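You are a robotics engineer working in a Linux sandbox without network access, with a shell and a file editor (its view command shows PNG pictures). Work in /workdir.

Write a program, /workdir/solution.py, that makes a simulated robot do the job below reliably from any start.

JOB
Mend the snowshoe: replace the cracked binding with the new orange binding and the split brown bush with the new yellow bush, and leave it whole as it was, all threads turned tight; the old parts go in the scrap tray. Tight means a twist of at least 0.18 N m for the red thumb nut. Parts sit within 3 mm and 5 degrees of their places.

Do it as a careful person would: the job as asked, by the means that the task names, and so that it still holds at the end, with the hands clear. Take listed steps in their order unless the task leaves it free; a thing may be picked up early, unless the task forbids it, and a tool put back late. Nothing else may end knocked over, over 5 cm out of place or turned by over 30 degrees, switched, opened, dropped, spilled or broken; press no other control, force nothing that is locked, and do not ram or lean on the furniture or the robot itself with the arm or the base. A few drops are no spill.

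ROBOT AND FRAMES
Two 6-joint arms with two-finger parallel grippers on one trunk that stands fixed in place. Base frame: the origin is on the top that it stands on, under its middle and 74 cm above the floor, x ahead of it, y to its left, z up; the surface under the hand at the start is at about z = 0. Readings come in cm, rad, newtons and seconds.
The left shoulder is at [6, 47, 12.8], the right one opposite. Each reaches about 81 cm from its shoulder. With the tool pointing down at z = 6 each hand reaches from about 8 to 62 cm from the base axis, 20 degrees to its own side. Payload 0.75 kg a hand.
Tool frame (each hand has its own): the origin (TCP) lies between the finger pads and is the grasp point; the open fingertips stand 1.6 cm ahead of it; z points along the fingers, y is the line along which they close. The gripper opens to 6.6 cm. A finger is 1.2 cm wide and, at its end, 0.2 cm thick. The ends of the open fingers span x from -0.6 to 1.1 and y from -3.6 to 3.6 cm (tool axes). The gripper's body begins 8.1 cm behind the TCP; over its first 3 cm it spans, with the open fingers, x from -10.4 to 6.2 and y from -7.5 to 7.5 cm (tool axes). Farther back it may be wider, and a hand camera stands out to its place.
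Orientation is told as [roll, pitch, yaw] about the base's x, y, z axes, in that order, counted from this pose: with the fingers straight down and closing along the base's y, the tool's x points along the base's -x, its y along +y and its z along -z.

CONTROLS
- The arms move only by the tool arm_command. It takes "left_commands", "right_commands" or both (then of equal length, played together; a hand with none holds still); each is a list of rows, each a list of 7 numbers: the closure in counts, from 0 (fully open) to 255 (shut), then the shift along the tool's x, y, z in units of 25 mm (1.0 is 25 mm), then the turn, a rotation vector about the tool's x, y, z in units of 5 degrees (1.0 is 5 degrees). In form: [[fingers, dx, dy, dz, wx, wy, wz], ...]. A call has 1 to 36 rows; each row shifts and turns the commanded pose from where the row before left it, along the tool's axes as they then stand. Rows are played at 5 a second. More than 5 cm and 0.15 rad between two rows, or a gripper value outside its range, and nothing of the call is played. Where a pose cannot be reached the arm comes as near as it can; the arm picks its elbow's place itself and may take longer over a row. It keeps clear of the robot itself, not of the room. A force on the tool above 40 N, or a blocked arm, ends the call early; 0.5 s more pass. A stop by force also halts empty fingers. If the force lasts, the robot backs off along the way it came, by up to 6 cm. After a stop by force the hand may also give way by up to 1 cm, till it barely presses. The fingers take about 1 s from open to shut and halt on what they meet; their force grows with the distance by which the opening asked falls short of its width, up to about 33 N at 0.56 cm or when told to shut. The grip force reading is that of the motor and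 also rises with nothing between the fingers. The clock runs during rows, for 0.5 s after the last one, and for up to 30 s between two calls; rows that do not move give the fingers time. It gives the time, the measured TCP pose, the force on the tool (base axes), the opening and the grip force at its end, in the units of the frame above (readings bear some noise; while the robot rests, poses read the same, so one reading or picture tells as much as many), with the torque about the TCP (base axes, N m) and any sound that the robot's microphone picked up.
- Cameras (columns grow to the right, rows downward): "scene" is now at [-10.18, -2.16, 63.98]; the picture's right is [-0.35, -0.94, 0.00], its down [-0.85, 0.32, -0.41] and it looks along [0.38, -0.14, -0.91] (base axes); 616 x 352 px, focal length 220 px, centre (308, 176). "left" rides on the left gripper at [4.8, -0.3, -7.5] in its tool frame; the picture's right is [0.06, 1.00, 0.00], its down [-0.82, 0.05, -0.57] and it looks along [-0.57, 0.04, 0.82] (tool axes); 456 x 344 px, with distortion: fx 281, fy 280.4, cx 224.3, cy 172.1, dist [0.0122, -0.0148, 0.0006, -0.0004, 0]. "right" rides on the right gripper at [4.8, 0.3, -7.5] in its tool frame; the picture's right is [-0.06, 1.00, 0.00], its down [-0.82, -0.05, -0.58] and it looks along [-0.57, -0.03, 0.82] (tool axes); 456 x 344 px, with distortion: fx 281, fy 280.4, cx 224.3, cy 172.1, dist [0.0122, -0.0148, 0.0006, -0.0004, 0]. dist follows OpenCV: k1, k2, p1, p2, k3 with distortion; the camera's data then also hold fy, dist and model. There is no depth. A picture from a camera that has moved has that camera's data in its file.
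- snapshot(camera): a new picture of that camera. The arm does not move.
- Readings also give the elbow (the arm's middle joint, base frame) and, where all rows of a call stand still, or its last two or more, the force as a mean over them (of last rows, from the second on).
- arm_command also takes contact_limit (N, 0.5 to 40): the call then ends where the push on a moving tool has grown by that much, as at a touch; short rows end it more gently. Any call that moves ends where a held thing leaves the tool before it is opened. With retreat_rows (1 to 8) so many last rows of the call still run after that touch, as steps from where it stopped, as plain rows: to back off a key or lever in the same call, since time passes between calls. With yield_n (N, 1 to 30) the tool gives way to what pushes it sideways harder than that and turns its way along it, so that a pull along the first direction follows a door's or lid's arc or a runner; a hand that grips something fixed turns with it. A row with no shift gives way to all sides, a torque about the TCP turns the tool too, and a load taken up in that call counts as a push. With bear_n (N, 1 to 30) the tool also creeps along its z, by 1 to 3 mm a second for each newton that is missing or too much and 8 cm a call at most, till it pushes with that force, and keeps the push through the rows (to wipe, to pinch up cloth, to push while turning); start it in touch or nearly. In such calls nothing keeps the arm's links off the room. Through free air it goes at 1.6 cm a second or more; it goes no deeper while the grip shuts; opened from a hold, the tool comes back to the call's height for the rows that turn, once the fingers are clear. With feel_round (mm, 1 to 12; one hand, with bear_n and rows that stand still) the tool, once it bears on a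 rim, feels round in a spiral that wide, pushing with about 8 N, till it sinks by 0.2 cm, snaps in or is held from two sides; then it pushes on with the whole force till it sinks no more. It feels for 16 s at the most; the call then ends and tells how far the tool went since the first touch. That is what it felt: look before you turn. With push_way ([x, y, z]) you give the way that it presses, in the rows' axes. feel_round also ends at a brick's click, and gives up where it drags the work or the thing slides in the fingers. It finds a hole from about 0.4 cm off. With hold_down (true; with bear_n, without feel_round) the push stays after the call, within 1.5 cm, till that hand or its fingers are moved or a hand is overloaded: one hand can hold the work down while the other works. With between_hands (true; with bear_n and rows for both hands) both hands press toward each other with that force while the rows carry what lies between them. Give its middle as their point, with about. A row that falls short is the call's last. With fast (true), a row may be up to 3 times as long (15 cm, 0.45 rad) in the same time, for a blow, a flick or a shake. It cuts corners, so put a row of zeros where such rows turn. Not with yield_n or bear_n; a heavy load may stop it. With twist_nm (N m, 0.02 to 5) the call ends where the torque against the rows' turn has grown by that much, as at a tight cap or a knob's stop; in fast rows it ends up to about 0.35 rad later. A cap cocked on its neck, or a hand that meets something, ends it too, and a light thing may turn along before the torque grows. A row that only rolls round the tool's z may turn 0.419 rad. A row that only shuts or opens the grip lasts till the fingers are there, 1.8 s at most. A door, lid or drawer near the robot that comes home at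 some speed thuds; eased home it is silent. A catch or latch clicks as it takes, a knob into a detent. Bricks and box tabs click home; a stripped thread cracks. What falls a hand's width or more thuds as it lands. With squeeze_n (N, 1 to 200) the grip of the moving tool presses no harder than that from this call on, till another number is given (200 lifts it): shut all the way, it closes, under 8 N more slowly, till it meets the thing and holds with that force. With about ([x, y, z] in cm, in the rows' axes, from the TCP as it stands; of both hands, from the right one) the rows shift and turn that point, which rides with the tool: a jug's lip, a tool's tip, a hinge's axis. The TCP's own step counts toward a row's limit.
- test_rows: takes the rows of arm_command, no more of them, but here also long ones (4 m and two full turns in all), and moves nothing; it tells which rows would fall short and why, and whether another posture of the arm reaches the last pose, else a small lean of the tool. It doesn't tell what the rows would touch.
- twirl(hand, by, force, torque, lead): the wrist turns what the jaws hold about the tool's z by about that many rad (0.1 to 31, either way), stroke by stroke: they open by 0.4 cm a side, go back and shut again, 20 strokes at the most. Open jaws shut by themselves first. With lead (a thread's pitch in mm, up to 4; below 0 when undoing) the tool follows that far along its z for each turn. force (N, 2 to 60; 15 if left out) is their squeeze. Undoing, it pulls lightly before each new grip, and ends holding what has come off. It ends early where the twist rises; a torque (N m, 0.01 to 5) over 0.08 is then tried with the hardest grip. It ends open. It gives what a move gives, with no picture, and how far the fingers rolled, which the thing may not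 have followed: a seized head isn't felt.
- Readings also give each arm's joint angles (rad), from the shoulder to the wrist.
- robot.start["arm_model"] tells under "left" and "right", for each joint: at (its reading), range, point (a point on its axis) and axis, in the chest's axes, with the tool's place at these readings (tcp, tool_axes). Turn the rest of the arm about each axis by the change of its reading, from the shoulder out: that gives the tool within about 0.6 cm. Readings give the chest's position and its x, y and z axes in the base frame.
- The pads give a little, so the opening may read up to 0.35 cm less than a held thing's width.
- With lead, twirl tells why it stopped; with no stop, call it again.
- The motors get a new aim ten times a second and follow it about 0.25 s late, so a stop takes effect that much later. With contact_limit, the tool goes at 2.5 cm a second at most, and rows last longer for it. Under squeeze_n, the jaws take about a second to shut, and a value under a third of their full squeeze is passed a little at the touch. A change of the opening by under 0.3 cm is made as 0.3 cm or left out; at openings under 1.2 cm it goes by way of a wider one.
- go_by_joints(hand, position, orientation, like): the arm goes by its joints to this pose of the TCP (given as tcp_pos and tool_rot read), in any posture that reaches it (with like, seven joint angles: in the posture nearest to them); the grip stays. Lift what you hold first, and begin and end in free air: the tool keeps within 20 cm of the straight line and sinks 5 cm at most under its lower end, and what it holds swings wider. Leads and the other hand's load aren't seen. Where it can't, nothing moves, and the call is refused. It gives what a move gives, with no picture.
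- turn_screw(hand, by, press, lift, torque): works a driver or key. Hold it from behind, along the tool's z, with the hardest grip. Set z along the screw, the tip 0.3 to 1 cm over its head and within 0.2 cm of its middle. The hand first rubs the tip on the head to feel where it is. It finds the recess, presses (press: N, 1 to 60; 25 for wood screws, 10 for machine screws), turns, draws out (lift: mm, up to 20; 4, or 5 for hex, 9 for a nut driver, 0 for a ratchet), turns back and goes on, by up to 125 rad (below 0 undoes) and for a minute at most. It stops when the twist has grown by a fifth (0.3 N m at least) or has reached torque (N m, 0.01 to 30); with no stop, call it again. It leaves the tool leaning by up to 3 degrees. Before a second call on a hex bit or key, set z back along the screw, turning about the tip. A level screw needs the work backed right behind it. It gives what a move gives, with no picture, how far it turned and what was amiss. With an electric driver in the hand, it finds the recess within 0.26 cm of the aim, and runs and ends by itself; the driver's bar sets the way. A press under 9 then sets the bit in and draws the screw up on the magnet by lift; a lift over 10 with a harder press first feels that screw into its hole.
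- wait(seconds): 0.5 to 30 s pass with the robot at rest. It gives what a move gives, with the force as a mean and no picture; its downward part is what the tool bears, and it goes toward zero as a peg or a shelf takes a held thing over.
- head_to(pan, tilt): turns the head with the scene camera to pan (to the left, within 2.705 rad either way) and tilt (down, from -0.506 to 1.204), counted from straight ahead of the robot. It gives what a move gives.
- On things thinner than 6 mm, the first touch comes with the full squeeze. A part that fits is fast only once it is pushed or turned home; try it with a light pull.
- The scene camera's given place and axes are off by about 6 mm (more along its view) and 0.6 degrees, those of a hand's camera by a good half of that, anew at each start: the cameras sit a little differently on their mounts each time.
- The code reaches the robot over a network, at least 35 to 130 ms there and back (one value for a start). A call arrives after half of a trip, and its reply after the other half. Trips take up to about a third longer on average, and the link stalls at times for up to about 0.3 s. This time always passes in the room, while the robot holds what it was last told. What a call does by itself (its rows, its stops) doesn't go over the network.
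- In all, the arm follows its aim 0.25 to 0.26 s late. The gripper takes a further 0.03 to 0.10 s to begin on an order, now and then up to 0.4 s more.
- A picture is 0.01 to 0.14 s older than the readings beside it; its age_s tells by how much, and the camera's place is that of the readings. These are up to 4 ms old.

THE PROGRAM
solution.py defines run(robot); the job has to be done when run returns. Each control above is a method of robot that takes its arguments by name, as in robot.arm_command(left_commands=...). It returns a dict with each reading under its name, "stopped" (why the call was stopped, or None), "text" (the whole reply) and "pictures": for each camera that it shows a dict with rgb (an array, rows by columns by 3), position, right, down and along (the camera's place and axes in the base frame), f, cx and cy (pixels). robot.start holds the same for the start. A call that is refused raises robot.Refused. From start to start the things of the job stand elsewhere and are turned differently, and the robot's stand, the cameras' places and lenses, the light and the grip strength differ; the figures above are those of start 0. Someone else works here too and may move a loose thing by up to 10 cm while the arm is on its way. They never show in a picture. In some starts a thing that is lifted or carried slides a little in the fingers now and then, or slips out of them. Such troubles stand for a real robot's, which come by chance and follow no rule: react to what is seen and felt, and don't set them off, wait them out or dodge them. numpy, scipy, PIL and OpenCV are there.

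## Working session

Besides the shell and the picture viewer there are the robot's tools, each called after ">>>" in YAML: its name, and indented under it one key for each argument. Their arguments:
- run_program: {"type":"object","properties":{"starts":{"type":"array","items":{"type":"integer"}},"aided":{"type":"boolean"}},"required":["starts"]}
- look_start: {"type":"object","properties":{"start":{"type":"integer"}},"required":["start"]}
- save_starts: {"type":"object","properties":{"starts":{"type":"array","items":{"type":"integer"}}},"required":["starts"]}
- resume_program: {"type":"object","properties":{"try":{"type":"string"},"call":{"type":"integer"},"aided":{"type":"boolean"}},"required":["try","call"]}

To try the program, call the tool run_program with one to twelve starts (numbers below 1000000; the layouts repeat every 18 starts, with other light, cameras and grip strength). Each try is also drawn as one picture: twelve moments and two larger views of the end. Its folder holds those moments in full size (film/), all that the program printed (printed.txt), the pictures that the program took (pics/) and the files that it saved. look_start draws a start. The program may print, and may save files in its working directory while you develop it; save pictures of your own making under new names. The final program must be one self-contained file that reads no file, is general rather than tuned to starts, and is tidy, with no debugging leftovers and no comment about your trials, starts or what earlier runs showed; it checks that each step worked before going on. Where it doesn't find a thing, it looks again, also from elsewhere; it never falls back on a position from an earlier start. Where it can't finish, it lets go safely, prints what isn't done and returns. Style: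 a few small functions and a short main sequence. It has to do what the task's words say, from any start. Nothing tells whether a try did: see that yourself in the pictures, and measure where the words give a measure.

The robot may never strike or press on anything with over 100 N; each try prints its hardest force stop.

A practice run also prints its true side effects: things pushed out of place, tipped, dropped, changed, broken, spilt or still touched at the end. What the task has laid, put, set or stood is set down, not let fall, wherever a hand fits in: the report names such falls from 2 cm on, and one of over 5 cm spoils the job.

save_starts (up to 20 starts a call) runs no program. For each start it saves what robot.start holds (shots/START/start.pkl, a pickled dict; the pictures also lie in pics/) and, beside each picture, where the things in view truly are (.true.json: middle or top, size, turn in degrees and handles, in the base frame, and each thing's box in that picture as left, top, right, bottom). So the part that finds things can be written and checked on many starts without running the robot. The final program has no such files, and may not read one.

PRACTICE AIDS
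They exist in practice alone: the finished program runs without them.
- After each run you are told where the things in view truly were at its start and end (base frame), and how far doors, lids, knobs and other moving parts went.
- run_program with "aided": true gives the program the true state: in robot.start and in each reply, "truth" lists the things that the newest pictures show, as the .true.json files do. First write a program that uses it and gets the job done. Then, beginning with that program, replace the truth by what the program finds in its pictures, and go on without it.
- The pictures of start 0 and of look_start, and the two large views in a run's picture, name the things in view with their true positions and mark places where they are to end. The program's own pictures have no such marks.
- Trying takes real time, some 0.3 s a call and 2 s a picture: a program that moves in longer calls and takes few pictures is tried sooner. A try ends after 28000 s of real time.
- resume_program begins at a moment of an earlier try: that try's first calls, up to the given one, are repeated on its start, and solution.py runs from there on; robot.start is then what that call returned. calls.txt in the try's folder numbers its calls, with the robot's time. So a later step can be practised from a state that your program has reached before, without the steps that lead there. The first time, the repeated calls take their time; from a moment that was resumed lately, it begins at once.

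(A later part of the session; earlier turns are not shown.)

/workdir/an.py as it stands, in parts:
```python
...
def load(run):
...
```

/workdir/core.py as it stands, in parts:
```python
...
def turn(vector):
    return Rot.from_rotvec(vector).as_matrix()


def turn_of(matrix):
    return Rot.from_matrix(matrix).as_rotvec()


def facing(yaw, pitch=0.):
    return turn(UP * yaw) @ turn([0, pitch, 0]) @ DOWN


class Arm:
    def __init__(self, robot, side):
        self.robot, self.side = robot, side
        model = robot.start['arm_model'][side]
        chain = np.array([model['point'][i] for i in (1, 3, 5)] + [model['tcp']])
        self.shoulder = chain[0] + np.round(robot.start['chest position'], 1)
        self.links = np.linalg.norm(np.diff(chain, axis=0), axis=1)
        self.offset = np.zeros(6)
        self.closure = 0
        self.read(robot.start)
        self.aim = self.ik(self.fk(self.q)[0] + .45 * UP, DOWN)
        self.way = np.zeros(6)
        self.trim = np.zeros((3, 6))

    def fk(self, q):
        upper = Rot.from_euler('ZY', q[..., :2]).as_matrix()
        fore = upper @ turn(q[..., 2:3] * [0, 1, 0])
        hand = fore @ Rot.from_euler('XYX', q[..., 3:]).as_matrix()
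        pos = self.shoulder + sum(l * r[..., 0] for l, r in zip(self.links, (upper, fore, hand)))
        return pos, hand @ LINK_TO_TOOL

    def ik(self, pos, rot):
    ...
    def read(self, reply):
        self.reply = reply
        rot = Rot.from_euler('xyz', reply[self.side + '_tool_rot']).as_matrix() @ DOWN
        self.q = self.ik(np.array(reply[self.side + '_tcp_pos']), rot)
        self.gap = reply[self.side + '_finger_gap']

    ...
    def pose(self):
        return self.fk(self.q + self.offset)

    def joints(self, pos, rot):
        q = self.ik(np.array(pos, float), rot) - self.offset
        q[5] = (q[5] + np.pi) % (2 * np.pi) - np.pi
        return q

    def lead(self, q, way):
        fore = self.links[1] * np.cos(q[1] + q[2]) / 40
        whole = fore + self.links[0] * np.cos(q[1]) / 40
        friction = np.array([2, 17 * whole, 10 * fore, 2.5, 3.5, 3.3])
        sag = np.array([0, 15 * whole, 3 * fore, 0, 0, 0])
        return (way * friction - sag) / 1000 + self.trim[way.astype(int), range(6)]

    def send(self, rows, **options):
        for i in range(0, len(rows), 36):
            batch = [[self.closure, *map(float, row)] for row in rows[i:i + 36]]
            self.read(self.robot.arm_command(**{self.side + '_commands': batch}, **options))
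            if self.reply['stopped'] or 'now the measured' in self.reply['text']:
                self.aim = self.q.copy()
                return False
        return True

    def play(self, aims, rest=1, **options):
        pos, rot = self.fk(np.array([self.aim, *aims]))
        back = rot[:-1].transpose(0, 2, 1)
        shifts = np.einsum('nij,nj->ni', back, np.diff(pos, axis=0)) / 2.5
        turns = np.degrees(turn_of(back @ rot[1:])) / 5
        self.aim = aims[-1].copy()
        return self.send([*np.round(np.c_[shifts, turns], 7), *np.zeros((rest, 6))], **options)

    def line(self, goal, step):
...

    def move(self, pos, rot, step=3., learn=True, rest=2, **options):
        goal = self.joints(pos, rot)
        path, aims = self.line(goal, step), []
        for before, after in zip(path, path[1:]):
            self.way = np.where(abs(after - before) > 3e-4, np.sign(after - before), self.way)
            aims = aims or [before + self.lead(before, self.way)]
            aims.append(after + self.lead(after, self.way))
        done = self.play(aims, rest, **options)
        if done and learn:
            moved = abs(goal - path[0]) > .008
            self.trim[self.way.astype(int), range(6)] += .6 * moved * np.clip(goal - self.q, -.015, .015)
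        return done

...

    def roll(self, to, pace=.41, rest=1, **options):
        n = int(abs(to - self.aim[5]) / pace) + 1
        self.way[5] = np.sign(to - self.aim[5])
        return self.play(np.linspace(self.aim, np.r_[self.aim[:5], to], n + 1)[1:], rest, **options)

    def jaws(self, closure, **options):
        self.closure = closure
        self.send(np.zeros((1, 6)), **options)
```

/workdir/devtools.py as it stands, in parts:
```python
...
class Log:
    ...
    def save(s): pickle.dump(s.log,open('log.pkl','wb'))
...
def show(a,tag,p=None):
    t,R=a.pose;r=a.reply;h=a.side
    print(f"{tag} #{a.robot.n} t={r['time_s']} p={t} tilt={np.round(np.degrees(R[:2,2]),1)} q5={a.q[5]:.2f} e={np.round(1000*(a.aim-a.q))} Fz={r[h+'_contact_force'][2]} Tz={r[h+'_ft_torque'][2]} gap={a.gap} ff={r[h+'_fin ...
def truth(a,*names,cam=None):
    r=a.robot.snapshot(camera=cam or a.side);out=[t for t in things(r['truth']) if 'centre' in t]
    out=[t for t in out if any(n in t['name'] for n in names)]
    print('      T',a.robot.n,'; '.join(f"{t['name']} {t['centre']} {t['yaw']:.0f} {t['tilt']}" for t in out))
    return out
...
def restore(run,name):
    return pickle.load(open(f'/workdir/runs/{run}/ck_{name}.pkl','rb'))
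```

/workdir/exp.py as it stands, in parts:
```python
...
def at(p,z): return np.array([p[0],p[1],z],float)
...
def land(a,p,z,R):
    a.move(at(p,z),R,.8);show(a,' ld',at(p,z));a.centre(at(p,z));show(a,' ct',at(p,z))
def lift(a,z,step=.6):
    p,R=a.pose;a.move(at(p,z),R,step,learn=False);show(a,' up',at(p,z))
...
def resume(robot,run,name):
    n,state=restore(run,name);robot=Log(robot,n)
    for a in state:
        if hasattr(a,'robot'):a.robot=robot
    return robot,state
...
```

View /workdir/v/a.png

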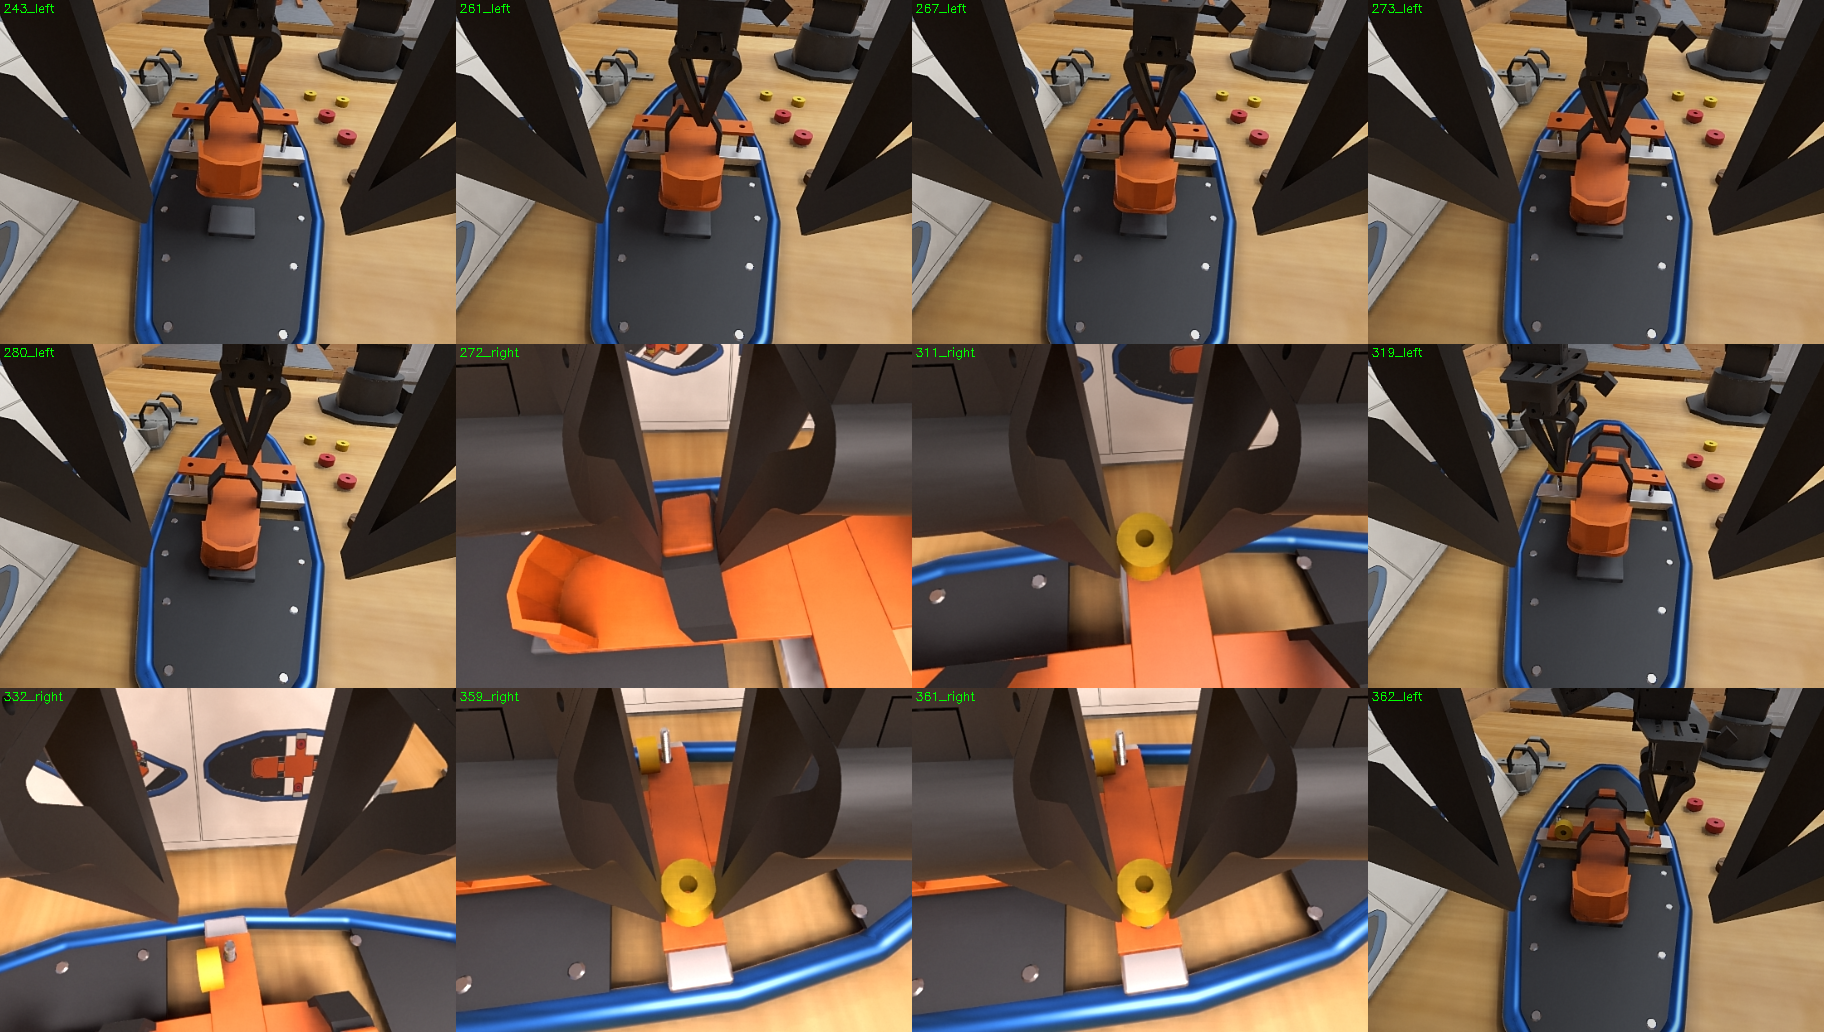

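```bash
cd /workdir && cat > f4.py <<'P'
from core import *
from devtools import *
import sys
n,(a,b)=restore('012_start4','newup')
log=pickle.load(open('runs/013_start4/log.pkl','rb'))
p,R=a.fk(a.aim)
for i,(n_,k,r) in enumerate(log[1:]):
    if n_!='arm_command' or 'right_commands' not in k:continue
    q0,c0=a.q.copy(),a.ik(p,R)
    for row in k['right_commands']:p=p+R@np.array(row[1:4])*2.5;R=R@turn(np.radians(np.array(row[4:])*5))
    a.read(r);c=a.ik(p,R)
    if np.abs(c-c0).max()<.07:print(n+i+1,len(k['right_commands']),'dcmd',np.round(1000*(c-c0),1),'dq',np.round(1000*(a.q-q0),1),'e',np.round(1000*(c-a.q),1),r['right_joint angles'])
P
python3 f4.py | head -60
```

```text
207 1 dcmd [ 0.  23.5 -0.  -0.   0.  -0. ] dq [-1.5 -1.8  8.9  1.9 -8.2 -2.2] e [ -4.7 -19.9  -9.2   5.1   4.9  -7.1] [1.019, 0.648, 0.0, 1.021, 0.075, 1.484, 1.03]
210 1 dcmd [  0.  -23.7  -0.   -0.    0.    0. ] dq [ 0.6  0.5 -6.   1.   3.7 -0. ] e [ -0.  -24.2  -5.7   5.    1.   -0.7] [1.045, 0.705, 0.0, 0.904, 0.073, 1.548, 1.054]
211 2 dcmd [-0.  -0.   0.   3.7  3.7 -0. ] dq [ 0.3  0.  -0.4  5.8  0.1  1.3] e [ -0.3 -24.2  -5.3   2.9   4.5  -2. ] [1.045, 0.705, 0.0, 0.904, 0.08, 1.548, 1.054]
212 2 dcmd [ 0.  -0.   0.  -5.8  4.  -0. ] dq [ 0.5  0.5 -1.  -3.6  0.9 -0.4] e [ -0.8 -24.6  -4.3   0.7   7.6  -1.5] [1.045, 0.705, 0.0, 0.904, 0.077, 1.548, 1.054]
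213 2 dcmd [-0.   0.  -0.  -0.   4.1 -0. ] dq [-0.1 -1.2  1.2 -0.6 11.1  0. ] e [ -0.7 -23.5  -5.5   1.3   0.6  -1.6] [1.045, 0.705, 0.0, 0.904, 0.075, 1.559, 1.054]
214 2 dcmd [  0.   -0.    0.   -0.  -11.2   0. ] dq [  1.3  -0.1   1.4  -5.2 -12.4   1.1] e [ -2.  -23.4  -6.9   6.5   1.9  -2.7] [1.047, 0.705, 0.0, 0.904, 0.07, 1.55, 1.054]
215 2 dcmd [-0.   0.  -0.   5.   5.9 -0. ] dq [ 0.9  0.2 -1.1  4.4  3.3  1. ] e [ -2.9 -23.6  -5.8   7.1   4.4  -3.6] [1.047, 0.705, 0.0, 0.904, 0.075, 1.55, 1.056]
217 2 dcmd [ 0.  -0.   0.  -9.8  2.1  0. ] dq [-0.3  1.3  2.3 -4.3  2.1 -0.4] e [ -2.7 -24.9  -8.    1.7   4.4  -3.2] [1.047, 0.705, 0.0, 0.908, 0.072, 1.55, 1.056]
218 2 dcmd [ 0.  -0.   0.  -1.8 -5.5 -0. ] dq [ 0.   0.   0.3  0.  -0.3 -0. ] e [ -2.7 -24.9  -8.3  -0.1  -0.8  -3.2] [1.047, 0.705, 0.0, 0.909, 0.07, 1.55, 1.056]
219 2 dcmd [ 0.  -0.  -0.  -1.8 -2.5  0. ] dq [-0.6  0.3 -0.7 -3.4 -3.8  0.5] e [ -2.1 -25.2  -7.6   1.5   0.5  -3.6] [1.047, 0.705, 0.0, 0.909, 0.066, 1.546, 1.056]
220 2 dcmd [ 0.   0.  -0.   6.1  5.   0. ] dq [ 0.2 -1.3  3.5  5.1 -5.  -1.1] e [ -2.2 -23.9 -11.1   2.6  10.5  -2.6] [1.047, 0.705, 0.0, 0.909, 0.072, 1.545, 1.056]
221 2 dcmd [-0.  -0.   0.  -5.4  3.5  0. ] dq [ 0.7  0.2  0.1 -4.9  0.3  0.7] e [ -2.9 -24.1 -11.2   2.2  13.7  -3.3] [1.047, 0.705, 0.0, 0.909, 0.068, 1.545, 1.056]
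223 6 dcmd [ -6.  -27.8  51.8   9.6 -58.1  -6.4] dq [ -0.9  -5.2  23.7   0.6 -29.5  -3.3] e [ -7.9 -46.6  16.9  11.1 -14.9  -6.3] [1.047, 0.702, 0.0, 0.932, 0.068, 1.515, 1.052]
226 6 dcmd [  0.    1.4  10.9  -0.  -12.3   0. ] dq [ -3.4  -8.9  14.8   5.  -14.4  -4.1] e [ -4.5 -36.4  13.    6.1 -12.8  -2.2] [1.044, 0.691, 0.0, 0.949, 0.072, 1.499, 1.047]
229 8 dcmd [ -0.   50.   15.6   0.  -18.1   5.5] dq [  0.1   0.6  22.9  -1.4 -29.4   5.4] e [-4.6 13.1  5.6  7.5 -1.4 -2.1] [1.044, 0.693, 0.0, 0.972, 0.073, 1.47, 1.052]
232 9 dcmd [ -0.    4.   19.5   0.  -23.6   0. ] dq [  0.6   6.1  11.5   0.2 -20.3   6.3] e [-5.2 11.  13.7  7.4 -4.7 -8.4] [1.045, 0.698, 0.0, 0.984, 0.072, 1.449, 1.061]
235 9 dcmd [  0.    4.8  18.2  -0.  -23.   -5.5] dq [ -0.2  -7.7  14.8   0.8 -22.7  -1.2] e [ -5.   23.5  17.    6.5  -5.  -12.7] [1.045, 0.691, 0.0, 0.998, 0.072, 1.428, 1.058]
238 1 dcmd [0. 0. 0. 0. 0. 0.] dq [-0.6 22.5 10.7  2.3  0.6 -9.5] e [-4.4  1.   6.3  4.3 -5.6 -3.2] [1.045, 0.712, 0.0, 1.011, 0.073, 1.426, 1.049]
243 4 dcmd [  5.6  23.4   1.5   0.  -11.7   5.5] dq [ 4.8 -0.8  4.7  1.  -8.3  3.8] e [-0.8  3.7 -1.   4.9  0.5 -1. ] [0.927, -0.271, 0.0, 2.243, 0.073, 1.176, 0.056]
245 1 dcmd [0. 0. 0. 0. 0. 0.] dq [0. 0. 0. 0. 0. 0.] e [-0.8  3.7 -1.   4.9  0.5 -1. ] [0.927, -0.271, 0.0, 2.243, 0.073, 1.176, 0.056]
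247 2 dcmd [-0.   0.   0.  -3.9 19.5 -0. ] dq [ 3.2  1.6 -0.2 -8.6 11.9  9.9] e [ -3.5   4.6   6.7   6.2   3.8 -12.1] [0.93, -0.058, 0.0, 2.417, 0.07, 0.792, 0.066]
248 2 dcmd [-0.   0.   0.   5.   4.3 -0. ] dq [-0.1 -1.2  1.2  7.2  1.6 -5. ] e [-3.5  5.8  5.5  4.   6.4 -7.1] [0.93, -0.058, 0.0, 2.417, 0.075, 0.796, 0.061]
249 2 dcmd [-0.  -0.   0.  -8.1  0.8 -0. ] dq [ 0.3 -0.   0.3 -6.9  3.3 -1.8] e [-3.7  5.8  5.2  2.7  3.9 -5.3] [0.93, -0.058, 0.0, 2.417, 0.068, 0.799, 0.061]
250 2 dcmd [ 0.   0.  -0.   4.2 -6.1  0. ] dq [ 0.1 -0.1  0.6  0.  -0.5  0. ] e [-3.8  5.9  4.6  6.9 -1.7 -5.4] [0.93, -0.058, 0.0, 2.419, 0.068, 0.799, 0.061]
251 2 dcmd [-0.  -0.   0.   1.1 -3.8 -0. ] dq [-1.2  2.4 -0.   0.3 -0.3 -1.4] e [-2.6  3.5  4.6  7.6 -5.2 -3.9] [0.93, -0.056, 0.0, 2.419, 0.068, 0.799, 0.061]
252 1 dcmd [0. 0. 0. 0. 0. 0.] dq [-2.3 -0.3  0.1  6.9  0.  -7.1] e [-0.4  3.8  4.5  0.7 -5.2  3.1] [0.927, -0.056, 0.0, 2.419, 0.075, 0.799, 0.052]
256 1 dcmd [  0. -17.  -0.  -0.   0.   0.] dq [-1.8 -0.6  7.3  1.8 -5.7  0.5] e [ -5.5 -19.2   7.4   3.5  -3.4  -2. ] [0.89, 0.693, 0.0, 1.051, 0.075, 1.403, 0.984]
257 2 dcmd [-0.   0.  -0.   3.   6.6  0. ] dq [-1.7 -0.4  1.   4.2 -1.3 -2.3] e [ -3.8 -18.8   6.4   2.3   4.5   0.3] [0.888, 0.693, 0.0, 1.051, 0.08, 1.403, 0.983]
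258 2 dcmd [0.  0.  0.  3.4 3.8 0. ] dq [-0.2 -0.2 -0.3 -0.3  6.3  1. ] e [ -3.6 -18.6   6.7   5.9   2.   -0.6] [0.888, 0.693, 0.0, 1.051, 0.08, 1.41, 0.983]
259 2 dcmd [-0.   0.   0.   4.3 -5.  -0. ] dq [-0.4  0.1 -0.1  1.2  1.6  4.5] e [ -3.2 -18.7   6.9   9.   -4.6  -5.1] [0.888, 0.693, 0.0, 1.051, 0.08, 1.41, 0.988]
260 2 dcmd [-0.   0.  -0.   4.2 -3.5  0. ] dq [-0.2 -0.7  1.3  0.6 -1.4 -0.3] e [ -3.  -18.    5.6  12.6  -6.7  -4.7] [0.888, 0.693, 0.0, 1.052, 0.082, 1.408, 0.986]
261 2 dcmd [-0.   0.   0.   4.1 -3.5  0. ] dq [-1.  -0.5  1.   2.8 -1.  -1.5] e [ -1.9 -17.5   4.6  13.9  -9.2  -3.3] [0.888, 0.693, 0.0, 1.052, 0.084, 1.408, 0.986]
263 4 dcmd [ 11.3 -27.1  12.8 -22.5  -4.5   5.2] dq [  7.2  -8.2   6.4 -10.2  -4.8   1.6] e [  2.2 -36.5  11.    1.6  -8.8   0.3] [0.895, 0.684, 0.0, 1.059, 0.075, 1.403, 0.986]
264 1 dcmd [-0.  23.2 -0.  -0.   0.   0. ] dq [ 1.1 -0.5  1.6 -0.  -4.8  1. ] e [  1.  -12.8   9.4   1.6  -4.1  -0.6] [0.895, 0.684, 0.0, 1.061, 0.073, 1.4, 0.988]
265 2 dcmd [-0.  -0.   0.   8.9  6.1 -0. ] dq [ 0.6  0.3  1.2 -1.1  0.1  1.7] e [  0.4 -13.    8.2  11.6   1.9  -2.3] [0.895, 0.684, 0.0, 1.063, 0.073, 1.4, 0.99]
266 2 dcmd [ 0.  -0.   0.   5.3  1.4 -0. ] dq [-0.2 -1.   1.8  7.6  0.5 -1.3] e [  0.6 -12.    6.4   9.3   2.8  -1. ] [0.895, 0.684, 0.0, 1.063, 0.08, 1.401, 0.99]
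267 2 dcmd [ 0.   0.  -0.  -4.8 -4.1  0. ] dq [-0.3  1.3 -2.3  1.1  2.8  0.7] e [  0.9 -13.3   8.7   3.3  -4.2  -1.7] [0.895, 0.684, 0.0, 1.061, 0.08, 1.401, 0.99]
268 2 dcmd [ 0.  -0.   0.  -2.2 -1.5 -0. ] dq [ 1.8  0.9 -1.5 -4.2  1.3  2.5] e [ -0.9 -14.2  10.1   5.4  -6.9  -4.2] [0.899, 0.684, 0.0, 1.063, 0.075, 1.401, 0.993]
269 2 dcmd [ 0.   0.  -0.  -2.9 -1.2  0. ] dq [0. 0. 0. 0. 0. 0.] e [ -0.9 -14.2  10.1   2.5  -8.1  -4.2] [0.899, 0.684, 0.0, 1.063, 0.075, 1.401, 0.993]
271 2 dcmd [ 0.   0.  -0.  -4.1 -3.   0. ] dq [ 0.1 -0.3  0.5  0.  -0.2  0.1] e [ -1.1 -14.    9.6  -1.6 -10.9  -4.3] [0.899, 0.684, 0.0, 1.061, 0.077, 1.401, 0.993]
272 2 dcmd [-0.  -0.   0.  -4.5 -3.3  0. ] dq [ 0.9 -2.8  6.2 -3.4 -9.2  0.1] e [ -2.  -11.1   3.4  -2.7  -5.   -4.4] [0.899, 0.681, 0.0, 1.068, 0.073, 1.393, 0.993]
273 2 dcmd [-0.  -0.   0.  -3.7 -1.  -0. ] dq [ 3.  -1.3  2.  -7.6 -2.1  3. ] e [-5.  -9.9  1.5  1.3 -3.9 -7.4] [0.902, 0.681, 0.0, 1.068, 0.066, 1.393, 0.995]
274 2 dcmd [-0.   0.  -0.  -4.1 -1.  -0. ] dq [0. 0. 0. 0. 0. 0.] e [-5.  -9.9  1.5 -2.9 -4.9 -7.4] [0.902, 0.681, 0.0, 1.068, 0.066, 1.393, 0.995]
275 2 dcmd [-0.  -0.   0.  -4.1 -1.  -0. ] dq [ 0.6  0.1 -0.1 -5.4 -1.  -0.6] e [ -5.6 -10.    1.6  -1.6  -4.9  -6.8] [0.902, 0.681, 0.0, 1.068, 0.061, 1.391, 0.995]
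276 7 dcmd [-6.5 23.4 10.1 19.7 -8.  -4.8] dq [ -5.   -2.    9.    7.7 -12.6  -5.8] e [-7.1 15.4  2.7 10.4 -0.3 -5.8] [0.897, 0.679, 0.0, 1.077, 0.068, 1.379, 0.99]
279 8 dcmd [  0.    4.9  11.4   0.  -16.4   0. ] dq [-1.9 -1.3  2.1  4.5 -3.9 -1.7] e [ -5.3  21.6  11.9   5.9 -12.7  -4.1] [0.895, 0.677, 0.0, 1.082, 0.073, 1.374, 0.986]
282 10 dcmd [ -0.    6.2  12.5  -0.  -18.8   0. ] dq [ -0.1  -5.6  11.2  -0.3 -17.9   1.2] e [ -5.1  33.4  13.3   6.2 -13.6  -5.2] [0.895, 0.672, 0.0, 1.091, 0.073, 1.358, 0.986]
285 13 dcmd [ -0.    6.7  11.7   0.  -18.4   0. ] dq [ -0.4  -6.6  12.2   0.6 -20.8  -1.4] e [ -4.7  46.7  12.8   5.6 -11.2  -3.8] [0.895, 0.665, 0.0, 1.105, 0.073, 1.335, 0.986]
288 1 dcmd [0. 0. 0. 0. 0. 0.] dq [ 0.6 45.2  7.3  0.5 -8.5 -1. ] e [-5.3  1.4  5.5  5.1 -2.8 -2.8] [0.895, 0.71, 0.0, 1.112, 0.073, 1.326, 0.986]
292 4 dcmd [ -7.2  15.2 -15.6   0.    0.8  -9. ] dq [-11.    0.6  -8.8   0.9  -0.4 -22.4] e [ -9.7   3.5 -11.2   7.2   2.3 -10.8] [1.154, -0.328, 0.0, 2.292, 0.07, 1.185, 0.054]
294 1 dcmd [0. 0. 0. 0. 0. 0.] dq [-0.6 -0.2  0.2 -0.   0.1 -0.6] e [ -9.1   3.6 -11.3   7.2   2.2 -10.3] [1.154, -0.328, 0.0, 2.292, 0.072, 1.185, 0.052]
296 2 dcmd [-0. -0.  0. 23. 23. -0.] dq [ 0.2  1.9 -0.8 21.5 17.7 -6.1] e [ 0.6  5.5  6.3 10.2  3.9 -3.4] [1.143, -0.103, 0.0, 2.468, 0.091, 0.787, 0.049]
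297 2 dcmd [-0.  -0.  -0.   0.8  3.1  0. ] dq [-0.2 -1.   1.2  0.1  0.9 -0.2] e [ 0.8  6.5  5.2 10.9  6.1 -3.2] [1.143, -0.103, 0.0, 2.468, 0.091, 0.789, 0.049]
298 1 dcmd [0. 0. 0. 0. 0. 0.] dq [ 3.3  0.5  0.3 -2.2  4.9  7.2] e [ -2.5   5.9   4.8  13.1   1.2 -10.4] [1.145, -0.103, 0.0, 2.468, 0.089, 0.794, 0.054]
302 1 dcmd [  0.  -23.5  -0.   -0.    0.    0. ] dq [ 1.   0.   0.6  0.1 -6.1  0.8] e [ -2.8 -17.6   2.    5.7   1.4  -2.2] [1.077, 0.45, 0.0, 1.48, 0.073, 1.222, 1.175]
303 2 dcmd [-0.   0.  -0.  16.2  3.8 -0. ] dq [-0.5  1.1  1.  15.1 -0.2  3.3] e [ -2.3 -18.7   1.    6.7   5.4  -5.5] [1.077, 0.45, 0.0, 1.482, 0.089, 1.218, 1.178]
304 2 dcmd [-0.   0.   0.   2.3 -3.8 -0. ] dq [ 0.3 -0.6  1.   0.  -0.4  0.2] e [ -2.6 -18.1   0.    9.    2.   -5.7] [1.077, 0.45, 0.0, 1.482, 0.089, 1.22, 1.178]
305 2 dcmd [-0.  -0.   0.   1.6 -1.7  0. ] dq [ 0.2 -0.2  0.3  0.  -0.1  0.2] e [ -2.8 -17.9  -0.2  10.6   0.4  -5.9] [1.077, 0.45, 0.0, 1.482, 0.089, 1.22, 1.178]
306 2 dcmd [-0.   0.  -0.   1.2 -1.9 -0. ] dq [-0.6  0.4 -0.3  6.2 -1.1 -0.6] e [ -2.2 -18.3   0.1   5.6  -0.4  -5.3] [1.077, 0.45, 0.0, 1.482, 0.094, 1.218, 1.178]
307 2 dcmd [ 0.   0.  -0.  -6.5 -0.  -0. ] dq [ 0.1 -0.1  1.2  0.  -1.1 -0. ] e [ -2.3 -18.3  -1.1  -0.9   0.7  -5.3] [1.077, 0.45, 0.0, 1.482, 0.094, 1.216, 1.178]
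```

```bash
cd /workdir && cat > f5.py <<'P'
from core import *
from devtools import *
n,(a,b)=restore('012_start4','newup')
log=pickle.load(open('runs/011_start4/log.pkl','rb'))+pickle.load(open('runs/013_start4/log.pkl','rb'))[1:]
rows=[];last=None
for n_,k,r in log[1:]:
    if n_=='snapshot' and k['camera']=='right':
        c=r['pictures']['right'];Rc=np.array([c['right'],c['down'],c['along']]).T;pc=np.array(c['position'])
        a.read(last);rows.append((a.q.copy(),np.array(last['right_joint angles'])[[0,1,3,4,5,6]],pc,Rc))
    elif 'right_tcp_pos' in r:last=r
print({k:v for k,v in c.items() if k!='rgb'})
Q,QJ,PC,RC=[np.array(x) for x in zip(*rows)]
z=np.median(QJ-Q,0);print(len(Q),'zero',z*1000,'sd q_ik - q_joint',1000*(QJ-Q).std(0))
p1,R1=a.fk(Q);p2,R2=a.fk(QJ-z)
print('tcp vs joints: pos mm',10*(p1-p2).std(0),'rot mrad',1000*turn_of(R1@R2.transpose(0,2,1)).std(0))
for name,p,R in(('tcp',p1,R1),('joints',p2,R2)):
    m=np.einsum('nji,nj->ni',R,PC-p);Rm=R.transpose(0,2,1)@RC
    print('cam vs',name,m.mean(0),'pos mm',10*m.std(0),'rot',1000*turn_of(Rm@Rm[0].T).std(0))
A=np.array([r['right_joint angles'] for _,_,r in log if 'right_tcp_pos' in r])[:,[0,1,3,4,5,6]]
for j in range(6):
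    st=np.arange(1.2,3.2,.0002)*1e-3;sc=np.abs(np.exp(2j*np.pi*A[:,j,None]/st).mean(0));print(j,st[sc.argmax()]*1e3,sc.max())
P
python3 f5.py
```

```text
{'position': array([22.43, -4.63, 19.37]), 'right': array([0.16, 0.99, 0.01]), 'down': array([ 0.84, -0.14,  0.52]), 'along': array([ 0.51, -0.07, -0.86]), 'f': 281.0, 'cx': 224.3, 'cy': 172.1, 'fy': 280.4, 'dist': array([ 0.01, -0.01,  0.  , -0.  ,  0.  ]), 'model': 'radial', 'age_s': 0.043}
44 zero [  -0.11 1375.27  196.      0.58    0.13   -1.2 ] sd q_ik - q_joint [0.66 0.73 1.18 0.95 1.08 0.95]
tcp vs joints: pos mm [0.3  0.29 0.3 ] rot mrad [0.96 1.   0.99]
cam vs tcp [ 4.8   0.36 -7.46] pos mm [0.13 0.12 0.14] rot [0.65 0.64 0.58]
cam vs joints [ 4.8   0.35 -7.46] pos mm [0.28 0.23 0.32] rot [1.02 0.8  0.77]
0 2.3387999999998748 0.6778279034568561
1 2.340999999999874 0.6061988266539892
2 2.341399999999874 0.6474482268051319
3 2.3399999999998746 0.5573190129478159
4 2.3411999999998745 0.5689828518933489
5 1.7453999999999399 0.5918947539305792
```

```bash
cd /workdir
python3 - <<'P'
import re
s=open('/workdir/core.py').read()
i=s.index('    def lead(');j=s.index('    def send(')
s=s[:i]+'''    def lead(self, way):
        fore = self.links[1] * np.cos(self.q[1] + self.q[2]) / 40
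        whole = fore + self.links[0] * np.cos(self.q[1]) / 40
        return self.lead_at(self.q, way)

    def lead_at(self, q, way):
        fore = self.links[1] * np.cos(q[1] + q[2]) / 40
        whole = fore + self.links[0] * np.cos(q[1]) / 40
        friction = np.array([2, 17 * whole, 10 * fore, 2.5, 3.5, 3.3]) / 1000 + self.trim[0]
        return way * friction - np.array([0, 15 * whole, 3 * fore, 0, 0, 0]) / 1000 + self.trim[1]

'''+s[j:]
i=s.index('    def move(');j=s.index('    def roll(')
s=s[:i]+'''    def follow(self, path, rest=2, **options):
        way, aims = np.zeros(6), []
        moving = np.ptp(path, axis=0) > 1e-3
        for before, after in zip(path, path[1:]):
            way = np.where(moving & (abs(after - before) > 1e-4), np.sign(after - before), way)
            aims = aims or [before + self.lead_at(before, way)]
            aims.append(after + self.lead_at(after, way))
        self.way = way
        return self.play(aims, rest, **options)

    def move(self, pos, rot, step=3., learn=True, rest=2, **options):
        path = self.line(self.joints(pos, rot), step)
        done = self.follow(path, rest, **options)
        if done and learn:
            miss = (abs(path[-1] - path[0]) > .015) * np.clip(path[-1] - self.q, -.015, .015)
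            self.trim += [.1 * miss * self.way, .2 * miss]
        return done

    def steer(self, shift, joints=(3, 4)):
        slope = (self.fk(self.q + self.offset + 1e-3 * np.eye(6)[list(joints)])[0] - self.pose[0]) / 1e-3
        change = np.zeros(6)
        change[list(joints)] = np.linalg.solve(slope.T[:len(joints)], shift)
        return change

    def centre(self, spot, tol=.05, tries=5):
        for _ in range(tries):
            miss = (spot - self.pose[0])[:2]
            if np.linalg.norm(miss) < tol:
                return
            self.follow(np.array([self.q, self.q + self.steer(miss)]), 1)

'''+s[j:]
s=s.replace('self.trim = np.zeros((3, 6))','self.trim = np.zeros((2, 6))')
i=s.index('    def lead(self, way)');j=s.index('    def lead_at(')
s=(s[:i]+s[j:]).replace('lead_at','lead')
open('/workdir/core.py','w').write(s)
P
cat > solution.py <<'P'
import sys; sys.path.insert(0,'/workdir')
from exp import *
def search(a,depth,radius,roll,turns=2,n=16):
    q=a.q.copy();path=[]
    sink=a.steer([0,0,-depth],(3,4,1))
    way=np.array([0,1,0,0,0,0.]);base=q+a.lead(q,way);aims=[base]
    for f in np.linspace(0,1,3)[1:]:aims.append(base+sink*f)
    for i in range(1,n+1):
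        w=2*np.pi*turns*i/n;r=radius*min(1,1.5*i/n)
        aims.append(base+sink+a.steer([r*np.cos(w),r*np.sin(w)])+np.eye(6)[5]*roll*np.arcsin(np.sin(2*np.pi*i/n))/(np.pi/2))
    aims.append(base+sink)
    a.play(aims,1)
def run(robot):
    robot,(a,b)=resume(robot,'013_start4','bushes');a.trim=np.zeros((2,6))
    N=np.array([26.7,-4.7,0]);R=facing(0)
    a.move(at(N,7),R);land(a,N,4.45,R);a.jaws(255);show(a,'grip');z0=a.pose[0][2];tip=z0+2.2
    lift(a,z0+1.2,.4);truth(a,'new yellow','shoe');ref=a.pose[0].copy()
    for name,off in[(n,o) for n in('plain','roll','spiral','both') for o in([0,0],[.15,0],[0,.2],[-.2,-.15],[.3,0])]:
        lift(a,tip+1.,.5);t=truth(a,'shoe')[0]['centre']
        p=ref+[*off,0];a.move(at(p,tip+.3),R,.4);a.centre(p);s=a.pose[0].copy()
        d=s[2]-tip+.3
        search(a,d,.35*(name in('spiral','both')),.45*(name in('roll','both')),n=16 if name!='plain' else 1)
        e=a.pose[0].copy();show(a,'   ')
        print('RESULT',name,off,'start',np.round(10*(s-at(ref,tip)),1),'end',np.round(10*(e-at(ref,tip)),1))
        if e[2]<tip-.12:
            a.move(at(e,tip-1),R,.4,learn=False);show(a,'   in?');
            if a.pose[0][2]<tip-.5: ref=.5*ref+.5*a.pose[0];print('IN')
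    robot.save()
P
```

```text
(no output)
```

>>> resume_program:
  try: "013_start4"
  call: 331
  aided: true

```text
start 4: the program ran to its end; ended at 710 s after 151 calls; force stops 0; side effects: bush is still touched; picture: runs/014_start4/film.png
truly, at the start (base frame, cm): orange binding middle [37.4, -38.3, 2.7], turned -79.0 degrees; yellow bush middle [37.8, -4.5, 3.1], turned -90.0 degrees; new yellow bush middle [15.1, -24.5, 0.6], turned 57.0 degrees; red thumb nut middle [37.8, -4.5, 4.4], turned -90.0 degrees; red thumb nut middle [26.2, -4.5, 4.4], turned -90.0 degrees; cracked binding middle [32.0, -1.0, 4.7], turned -90.0 degrees; scrap tray top [32.6, 40.2, 0.4], turned -104.0 degrees; blue snowshoe middle [32.0, 0.1, 2.5], turned -90.0 degrees; snowshoe leaflet middle [57.6, 4.2, 13.3], turned -90.0 degrees; scrap tray middle [32.6, 40.2, 1.8], turned -104.0 degrees
truly, at the end (base frame, cm): orange binding middle [32.0, -1.0, 4.7], turned -86.0 degrees; yellow bush middle [37.1, -3.0, 3.5], turned -173.0 degrees; new yellow bush middle [26.5, -4.7, 5.3], turned -19.0 degrees; red thumb nut middle [18.9, -17.8, 0.8], turned -106.0 degrees; red thumb nut middle [16.8, -11.8, 0.8], turned -114.0 degrees; cracked binding middle [49.8, -26.8, 2.9], turned -86.0 degrees; split brown bush middle [17.1, -2.9, 0.6], turned -10.0 degrees; scrap tray top [32.6, 40.2, 0.4], turned -104.0 degrees; blue snowshoe middle [31.8, 0.0, 2.5], turned -86.0 degrees; scrap tray middle [32.6, 40.2, 1.8], turned -104.0 degrees; snowshoe leaflet middle [57.6, 4.2, 13.3], turned -90.0 degrees
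7.   0.] Fz=-8.8 Tz=0.02 gap=1.94 ff=32.5 err=[-1.  -1.4 -2.5]
      T 434 blue snowshoe [31.8, 0.0, 2.5] -86 0; snowshoe leaflet [57.6, 4.2, 13.3] -90 0
    #439 t=643.5 p=[26.49 -4.8   6.43] tilt=[ 0.8 -0.1] q5=1.17 e=[-4.  8. -0.  9.  2. -3.] Fz=14.3 Tz=0.06 gap=1.94 ff=33.2 
RESULT spiral [0.3, 0] start [ 2.9 -0.1  1.6] end [2.6 0.8 0.2]
 up #440 t=645.1 p=[26.4  -4.92  7.28] tilt=[ 0.7 -0.3] q5=1.17 e=[ -1. -37. -13.   3.   4.  -1.] Fz=-9.8 Tz=0.02 gap=1.94 ff=33.1 err=[-1.  -1.1 -1.4]
      T 441 blue snowshoe [31.8, 0.0, 2.5] -86 0; snowshoe leaflet [57.6, 4.2, 13.3] -90 0
    #448 t=657.2 p=[26.19 -4.86  6.42] tilt=[0.8 0.1] q5=1.18 e=[-5.  9. -2. 10.  1. -1.] Fz=12.6 Tz=0.11 gap=1.94 ff=33.1 
RESULT both [0, 0] start [ 0.4 -0.2  1.1] end [-0.4  0.2  0.1]
 up #449 t=658.8 p=[26.1  -4.99  7.04] tilt=[ 0.6 -0.1] q5=1.18 e=[  0. -39. -18.   1.  11.   0.] Fz=-9.4 Tz=0.02 gap=1.94 ff=33.1 err=[-0.9 -1.3 -3.7]
      T 450 blue snowshoe [31.8, -0.1, 2.5] -86 0; snowshoe leaflet [57.6, 4.2, 13.3] -90 0
    #457 t=670.9 p=[26.25 -4.78  6.44] tilt=[1.1 0.5] q5=1.16 e=[ 0.  8. -0.  2.  1.  8.] Fz=13.7 Tz=0.1 gap=1.94 ff=33.1 
RESULT both [0.15, 0] start [0.1 0.6 0.3] end [0.3 1.  0.2]
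 up #458 t=672.5 p=[26.11 -4.93  6.98] tilt=[0.9 0.3] q5=1.16 e=[ -1. -39. -21.   2.  14.  -1.] Fz=-9.9 Tz=0.01 gap=1.94 ff=33.0 err=[-1.5 -1.4 -4.4]
      T 459 blue snowshoe [31.8, 0.0, 2.5] -86 0; snowshoe leaflet [57.6, 4.2, 13.3] -90 0
    #464 t=682.1 p=[26.2  -4.57  6.4 ] tilt=[ 1.6 -0. ] q5=1.18 e=[-3.  7. -1. 10.  2. -2.] Fz=11.6 Tz=0.08 gap=1.94 ff=32.5 
RESULT both [0, 0.2] start [-0.2  2.1  0. ] end [-0.3  3.1 -0.1]
 up #465 t=683.9 p=[26.1  -4.59  7.13] tilt=[ 1.5 -0.3] q5=1.19 e=[ -2. -41. -15.   3.  10.  -6.] Fz=-10.0 Tz=0.05 gap=1.94 ff=32.5 err=[-1.  -0.1 -2.8]
      T 466 blue snowshoe [31.8, 0.0, 2.5] -86 0; snowshoe leaflet [57.6, 4.2, 13.3] -90 0
    #473 t=696.0 p=[25.99 -4.87  6.4 ] tilt=[ 1.7 -0.1] q5=1.17 e=[-4.  8. -4.  9.  5. -1.] Fz=7.9 Tz=0.08 gap=1.94 ff=32.8 
RESULT both [-0.2, -0.15] start [-2.4 -0.9  0.1] end [-2.4  0.1 -0.2]
 up #474 t=697.8 p=[25.88 -5.03  7.16] tilt=[ 1.5 -0.2] q5=1.17 e=[  0. -35. -25.  -0.  15.  -2.] Fz=-9.6 Tz=0.02 gap=1.94 ff=33.2 err=[-1.1 -1.6 -2.6]
      T 475 blue snowshoe [31.8, 0.1, 2.5] -86 0; snowshoe leaflet [57.6, 4.2, 13.3] -90 0
    #482 t=710.3 p=[26.36 -4.75  6.43] tilt=[ 1.4 -0.6] q5=1.17 e=[-4.  7. -4.  7. -0. -1.] Fz=13.7 Tz=0.13 gap=1.94 ff=33.3 
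RESULT both [0.3, 0] start [1.6 0.9 0.3] end [1.3 1.3 0.2]
```

```bash
cd /workdir && sed 's/; snowshoe leaflet.*//' $(ls -d runs/* | tail -1)/printed.txt | grep -v ' up #' | cut -c1-150
```

```text
 ld #333 t=481.7 p=[26.69 -4.74  4.35] tilt=[ 0.2 -0.1] q5=1.18 e=[-2.  1.  6.  7. -3. -9.] Fz=6.5 Tz=0.06 gap=4.06 ff=0.2 err=[-0.1 -0.4 -1. ]
 ct #333 t=481.7 p=[26.69 -4.74  4.35] tilt=[ 0.2 -0.1] q5=1.18 e=[-2.  1.  6.  7. -3. -9.] Fz=6.5 Tz=0.06 gap=4.06 ff=0.2 err=[-0.1 -0.4 -1. ]
grip #334 t=482.9 p=[26.6  -4.77  4.21] tilt=[ 0.  -0.1] q5=1.17 e=[-2.  0.  2.  4. -0. -3.] Fz=6.9 Tz=0.04 gap=1.97 ff=33.3 
      T 336 new yellow bush [26.7, -4.9, 4.1] -18 1; blue snowshoe [32.2, 0.2, 2.5] -87 0
      T 338 blue snowshoe [32.1, 0.1, 2.5] -86 0
    #342 t=492.8 p=[26.59 -4.86  6.42] tilt=[1.5 0. ] q5=1.20 e=[-2.  7.  1.  7.  1. -6.] Fz=5.4 Tz=0.04 gap=1.97 ff=32.7 
RESULT plain [0, 0] start [ 0.1 -0.3  0.6] end [1.  0.3 0. ]
      T 344 blue snowshoe [32.1, 0.1, 2.5] -86 0
    #351 t=503.4 p=[26.66 -4.78  6.44] tilt=[ 1.4 -0.6] q5=1.19 e=[-0.  7.  2.  1. -1. -1.] Fz=6.0 Tz=0.03 gap=1.97 ff=32.9 
RESULT plain [0.15, 0] start [1.3 0.4 2. ] end [1.6 1.1 0.3]
      T 353 blue snowshoe [32.1, 0.1, 2.5] -86 0
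    #357 t=510.7 p=[26.52 -4.72  6.42] tilt=[ 0.8 -1. ] q5=1.19 e=[-0.  7.  1.  6. -3. -5.] Fz=4.3 Tz=0.03 gap=1.97 ff=33.1 
RESULT plain [0, 0.2] start [-0.4  1.9  2.3] end [0.2 1.6 0. ]
      T 359 blue snowshoe [32.1, 0.1, 2.5] -86 0
    #362 t=516.7 p=[26.39 -5.02  6.39] tilt=[ 0.9 -0.1] q5=1.18 e=[ 0.  8. -2.  6.  4. -3.] Fz=2.5 Tz=-0.01 gap=1.97 ff=33.4 
RESULT plain [-0.2, -0.15] start [-1.9 -1.8  0.2] end [-1.1 -1.3 -0.3]
      T 364 blue snowshoe [32.1, 0.1, 2.5] -86 0
    #367 t=523.0 p=[26.79 -4.88  6.44] tilt=[ 0.5 -0.4] q5=1.17 e=[-1.  9. -2.  5. -0. -5.] Fz=4.4 Tz=0.01 gap=1.97 ff=32.6 
RESULT plain [0.3, 0] start [3.2 0.  2.9] end [2.9 0.1 0.2]
      T 369 blue snowshoe [32.1, 0.1, 2.5] -86 0
    #375 t=535.5 p=[26.46 -4.86  6.01] tilt=[ 0.4 -0.6] q5=1.17 e=[-2. -2.  1.  6. -3. -1.] Fz=4.4 Tz=0.0 gap=1.97 ff=33.1 
RESULT roll [0, 0] start [0.2 0.4 1.2] end [-0.3  0.2 -4. ]
   in? #376 t=537.1 p=[26.4  -4.97  5.31] tilt=[0.1 0.1] q5=1.18 e=[-3.  5. -5.  9.  7. -2.] Fz=4.9 Tz=0.11 gap=1.97 ff=33.2 
IN
      T 378 blue snowshoe [32.1, 0.0, 2.5] -86 0
    #381 t=546.8 p=[26.43 -4.89  5.96] tilt=[ 0.2 -0.5] q5=1.17 e=[-3. -2. -2.  4.  0. -2.] Fz=3.3 Tz=0.03 gap=1.94 ff=32.9 
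RESULT roll [0.15, 0] start [1.4 0.4 0.8] end [-0.1  0.4 -4.5]
   in? #382 t=548.4 p=[26.38 -4.83  5.4 ] tilt=[-0.  -0.2] q5=1.18 e=[-4. -2. 11.  9. -6.  1.] Fz=7.5 Tz=0.11 gap=1.94 ff=32.9 
IN
      T 384 blue snowshoe [32.0, 0.1, 2.5] -87 0
    #387 t=558.0 p=[26.49 -4.61  6.42] tilt=[ 0.2 -0.2] q5=1.18 e=[ 0.  7. -0.  5.  1.  1.] Fz=6.5 Tz=0.02 gap=1.94 ff=33.3 
RESULT roll [0, 0.2] start [0.1 2.2 2.8] end [0.7 2.6 0. ]
      T 389 blue snowshoe [32.0, 0.1, 2.5] -87 0
    #395 t=570.5 p=[26.2  -5.01  5.96] tilt=[-0.  -0.6] q5=1.18 e=[-0. -4.  1.  3. -2.  2.] Fz=0.2 Tz=0.02 gap=1.94 ff=33.2 
RESULT roll [-0.2, -0.15] start [-1.9 -1.3  2.3] end [-2.2 -1.4 -4.5]
   in? #396 t=572.1 p=[26.2  -4.95  5.39] tilt=[-0.2  0.2] q5=1.17 e=[-1.  0.  6.  3.  1. -0.] Fz=5.9 Tz=0.05 gap=1.94 ff=33.6 
IN
      T 398 blue snowshoe [31.9, 0.0, 2.5] -87 0
    #401 t=581.8 p=[26.55 -4.86  6.43] tilt=[ 0.2 -0.1] q5=1.16 e=[-2.  8. -2.  6.  1.  1.] Fz=8.9 Tz=0.07 gap=1.94 ff=32.9 
RESULT roll [0.3, 0] start [3.  0.2 4.7] end [2.5 0.5 0.2]
      T 403 blue snowshoe [31.9, 0.0, 2.5] -87 0
    #409 t=594.5 p=[26.16 -4.84  5.93] tilt=[ 0.3 -0.9] q5=1.19 e=[-3. -2. -2.  5.  4. -1.] Fz=1.3 Tz=-0.01 gap=1.94 ff=33.5 
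RESULT spiral [0, 0] start [-0.3  0.3  2.6] end [-1.5  0.8 -4.8]
   in? #410 t=596.0 p=[26.15 -4.85  5.44] tilt=[-0.3 -0.2] q5=1.18 e=[ -1. -20.  11.   5.  -8.  -1.] Fz=2.7 Tz=0.01 gap=1.94 ff=32.9 
IN
      T 412 blue snowshoe [31.9, 0.1, 2.5] -87 0
    #419 t=610.4 p=[26.29 -4.78  6.42] tilt=[0.8 0. ] q5=1.17 e=[-4.  8. -1.  6.  2.  0.] Fz=11.0 Tz=0.14 gap=1.94 ff=33.0 
RESULT spiral [0.15, 0] start [1.6 0.1 0.9] end [0.6 1.  0.1]
      T 421 blue snowshoe [31.9, 0.0, 2.5] -87 0
    #426 t=621.8 p=[26.18 -4.65  6.42] tilt=[ 0.3 -0.1] q5=1.18 e=[-3.  9. -3.  9.  0. -1.] Fz=9.4 Tz=0.13 gap=1.94 ff=32.5 
RESULT spiral [0, 0.2] start [0.  2.4 2.1] end [-0.5  2.3  0.1]
      T 428 blue snowshoe [31.9, 0.0, 2.5] -87 0
    #432 t=632.0 p=[25.97 -5.05  6.42] tilt=[ 0.4 -0.6] q5=1.18 e=[-2.  7.  1.  8. -5. -0.] Fz=9.8 Tz=0.13 gap=1.94 ff=32.6 
RESULT spiral [-0.2, -0.15] start [-2.4 -1.4  2.3] end [-2.6 -1.7  0. ]
      T 434 blue snowshoe [31.8, 0.0, 2.5] -86 0
    #439 t=643.5 p=[26.49 -4.8   6.43] tilt=[ 0.8 -0.1] q5=1.17 e=[-4.  8. -0.  9.  2. -3.] Fz=14.3 Tz=0.06 gap=1.94 ff=33.2 
RESULT spiral [0.3, 0] start [ 2.9 -0.1  1.6] end [2.6 0.8 0.2]
      T 441 blue snowshoe [31.8, 0.0, 2.5] -86 0
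    #448 t=657.2 p=[26.19 -4.86  6.42] tilt=[0.8 0.1] q5=1.18 e=[-5.  9. -2. 10.  1. -1.] Fz=12.6 Tz=0.11 gap=1.94 ff=33.1 
RESULT both [0, 0] start [ 0.4 -0.2  1.1] end [-0.4  0.2  0.1]
      T 450 blue snowshoe [31.8, -0.1, 2.5] -86 0
    #457 t=670.9 p=[26.25 -4.78  6.44] tilt=[1.1 0.5] q5=1.16 e=[ 0.  8. -0.  2.  1.  8.] Fz=13.7 Tz=0.1 gap=1.94 ff=33.1 
RESULT both [0.15, 0] start [0.1 0.6 0.3] end [0.3 1.  0.2]
      T 459 blue snowshoe [31.8, 0.0, 2.5] -86 0
    #464 t=682.1 p=[26.2  -4.57  6.4 ] tilt=[ 1.6 -0. ] q5=1.18 e=[-3.  7. -1. 10.  2. -2.] Fz=11.6 Tz=0.08 gap=1.94 ff=32.5 
RESULT both [0, 0.2] start [-0.2  2.1  0. ] end [-0.3  3.1 -0.1]
      T 466 blue snowshoe [31.8, 0.0, 2.5] -86 0
    #473 t=696.0 p=[25.99 -4.87  6.4 ] tilt=[ 1.7 -0.1] q5=1.17 e=[-4.  8. -4.  9.  5. -1.] Fz=7.9 Tz=0.08 gap=1.94 ff=32.8 
RESULT both [-0.2, -0.15] start [-2.4 -0.9  0.1] end [-2.4  0.1 -0.2]
      T 475 blue snowshoe [31.8, 0.1, 2.5] -86 0
    #482 t=710.3 p=[26.36 -4.75  6.43] tilt=[ 1.4 -0.6] q5=1.17 e=[-4.  7. -4.  7. -0. -1.] Fz=13.7 Tz=0.13 gap=1.94 ff=33.3 
RESULT both [0.3, 0] start [1.6 0.9 0.3] end [1.3 1.3 0.2]
```

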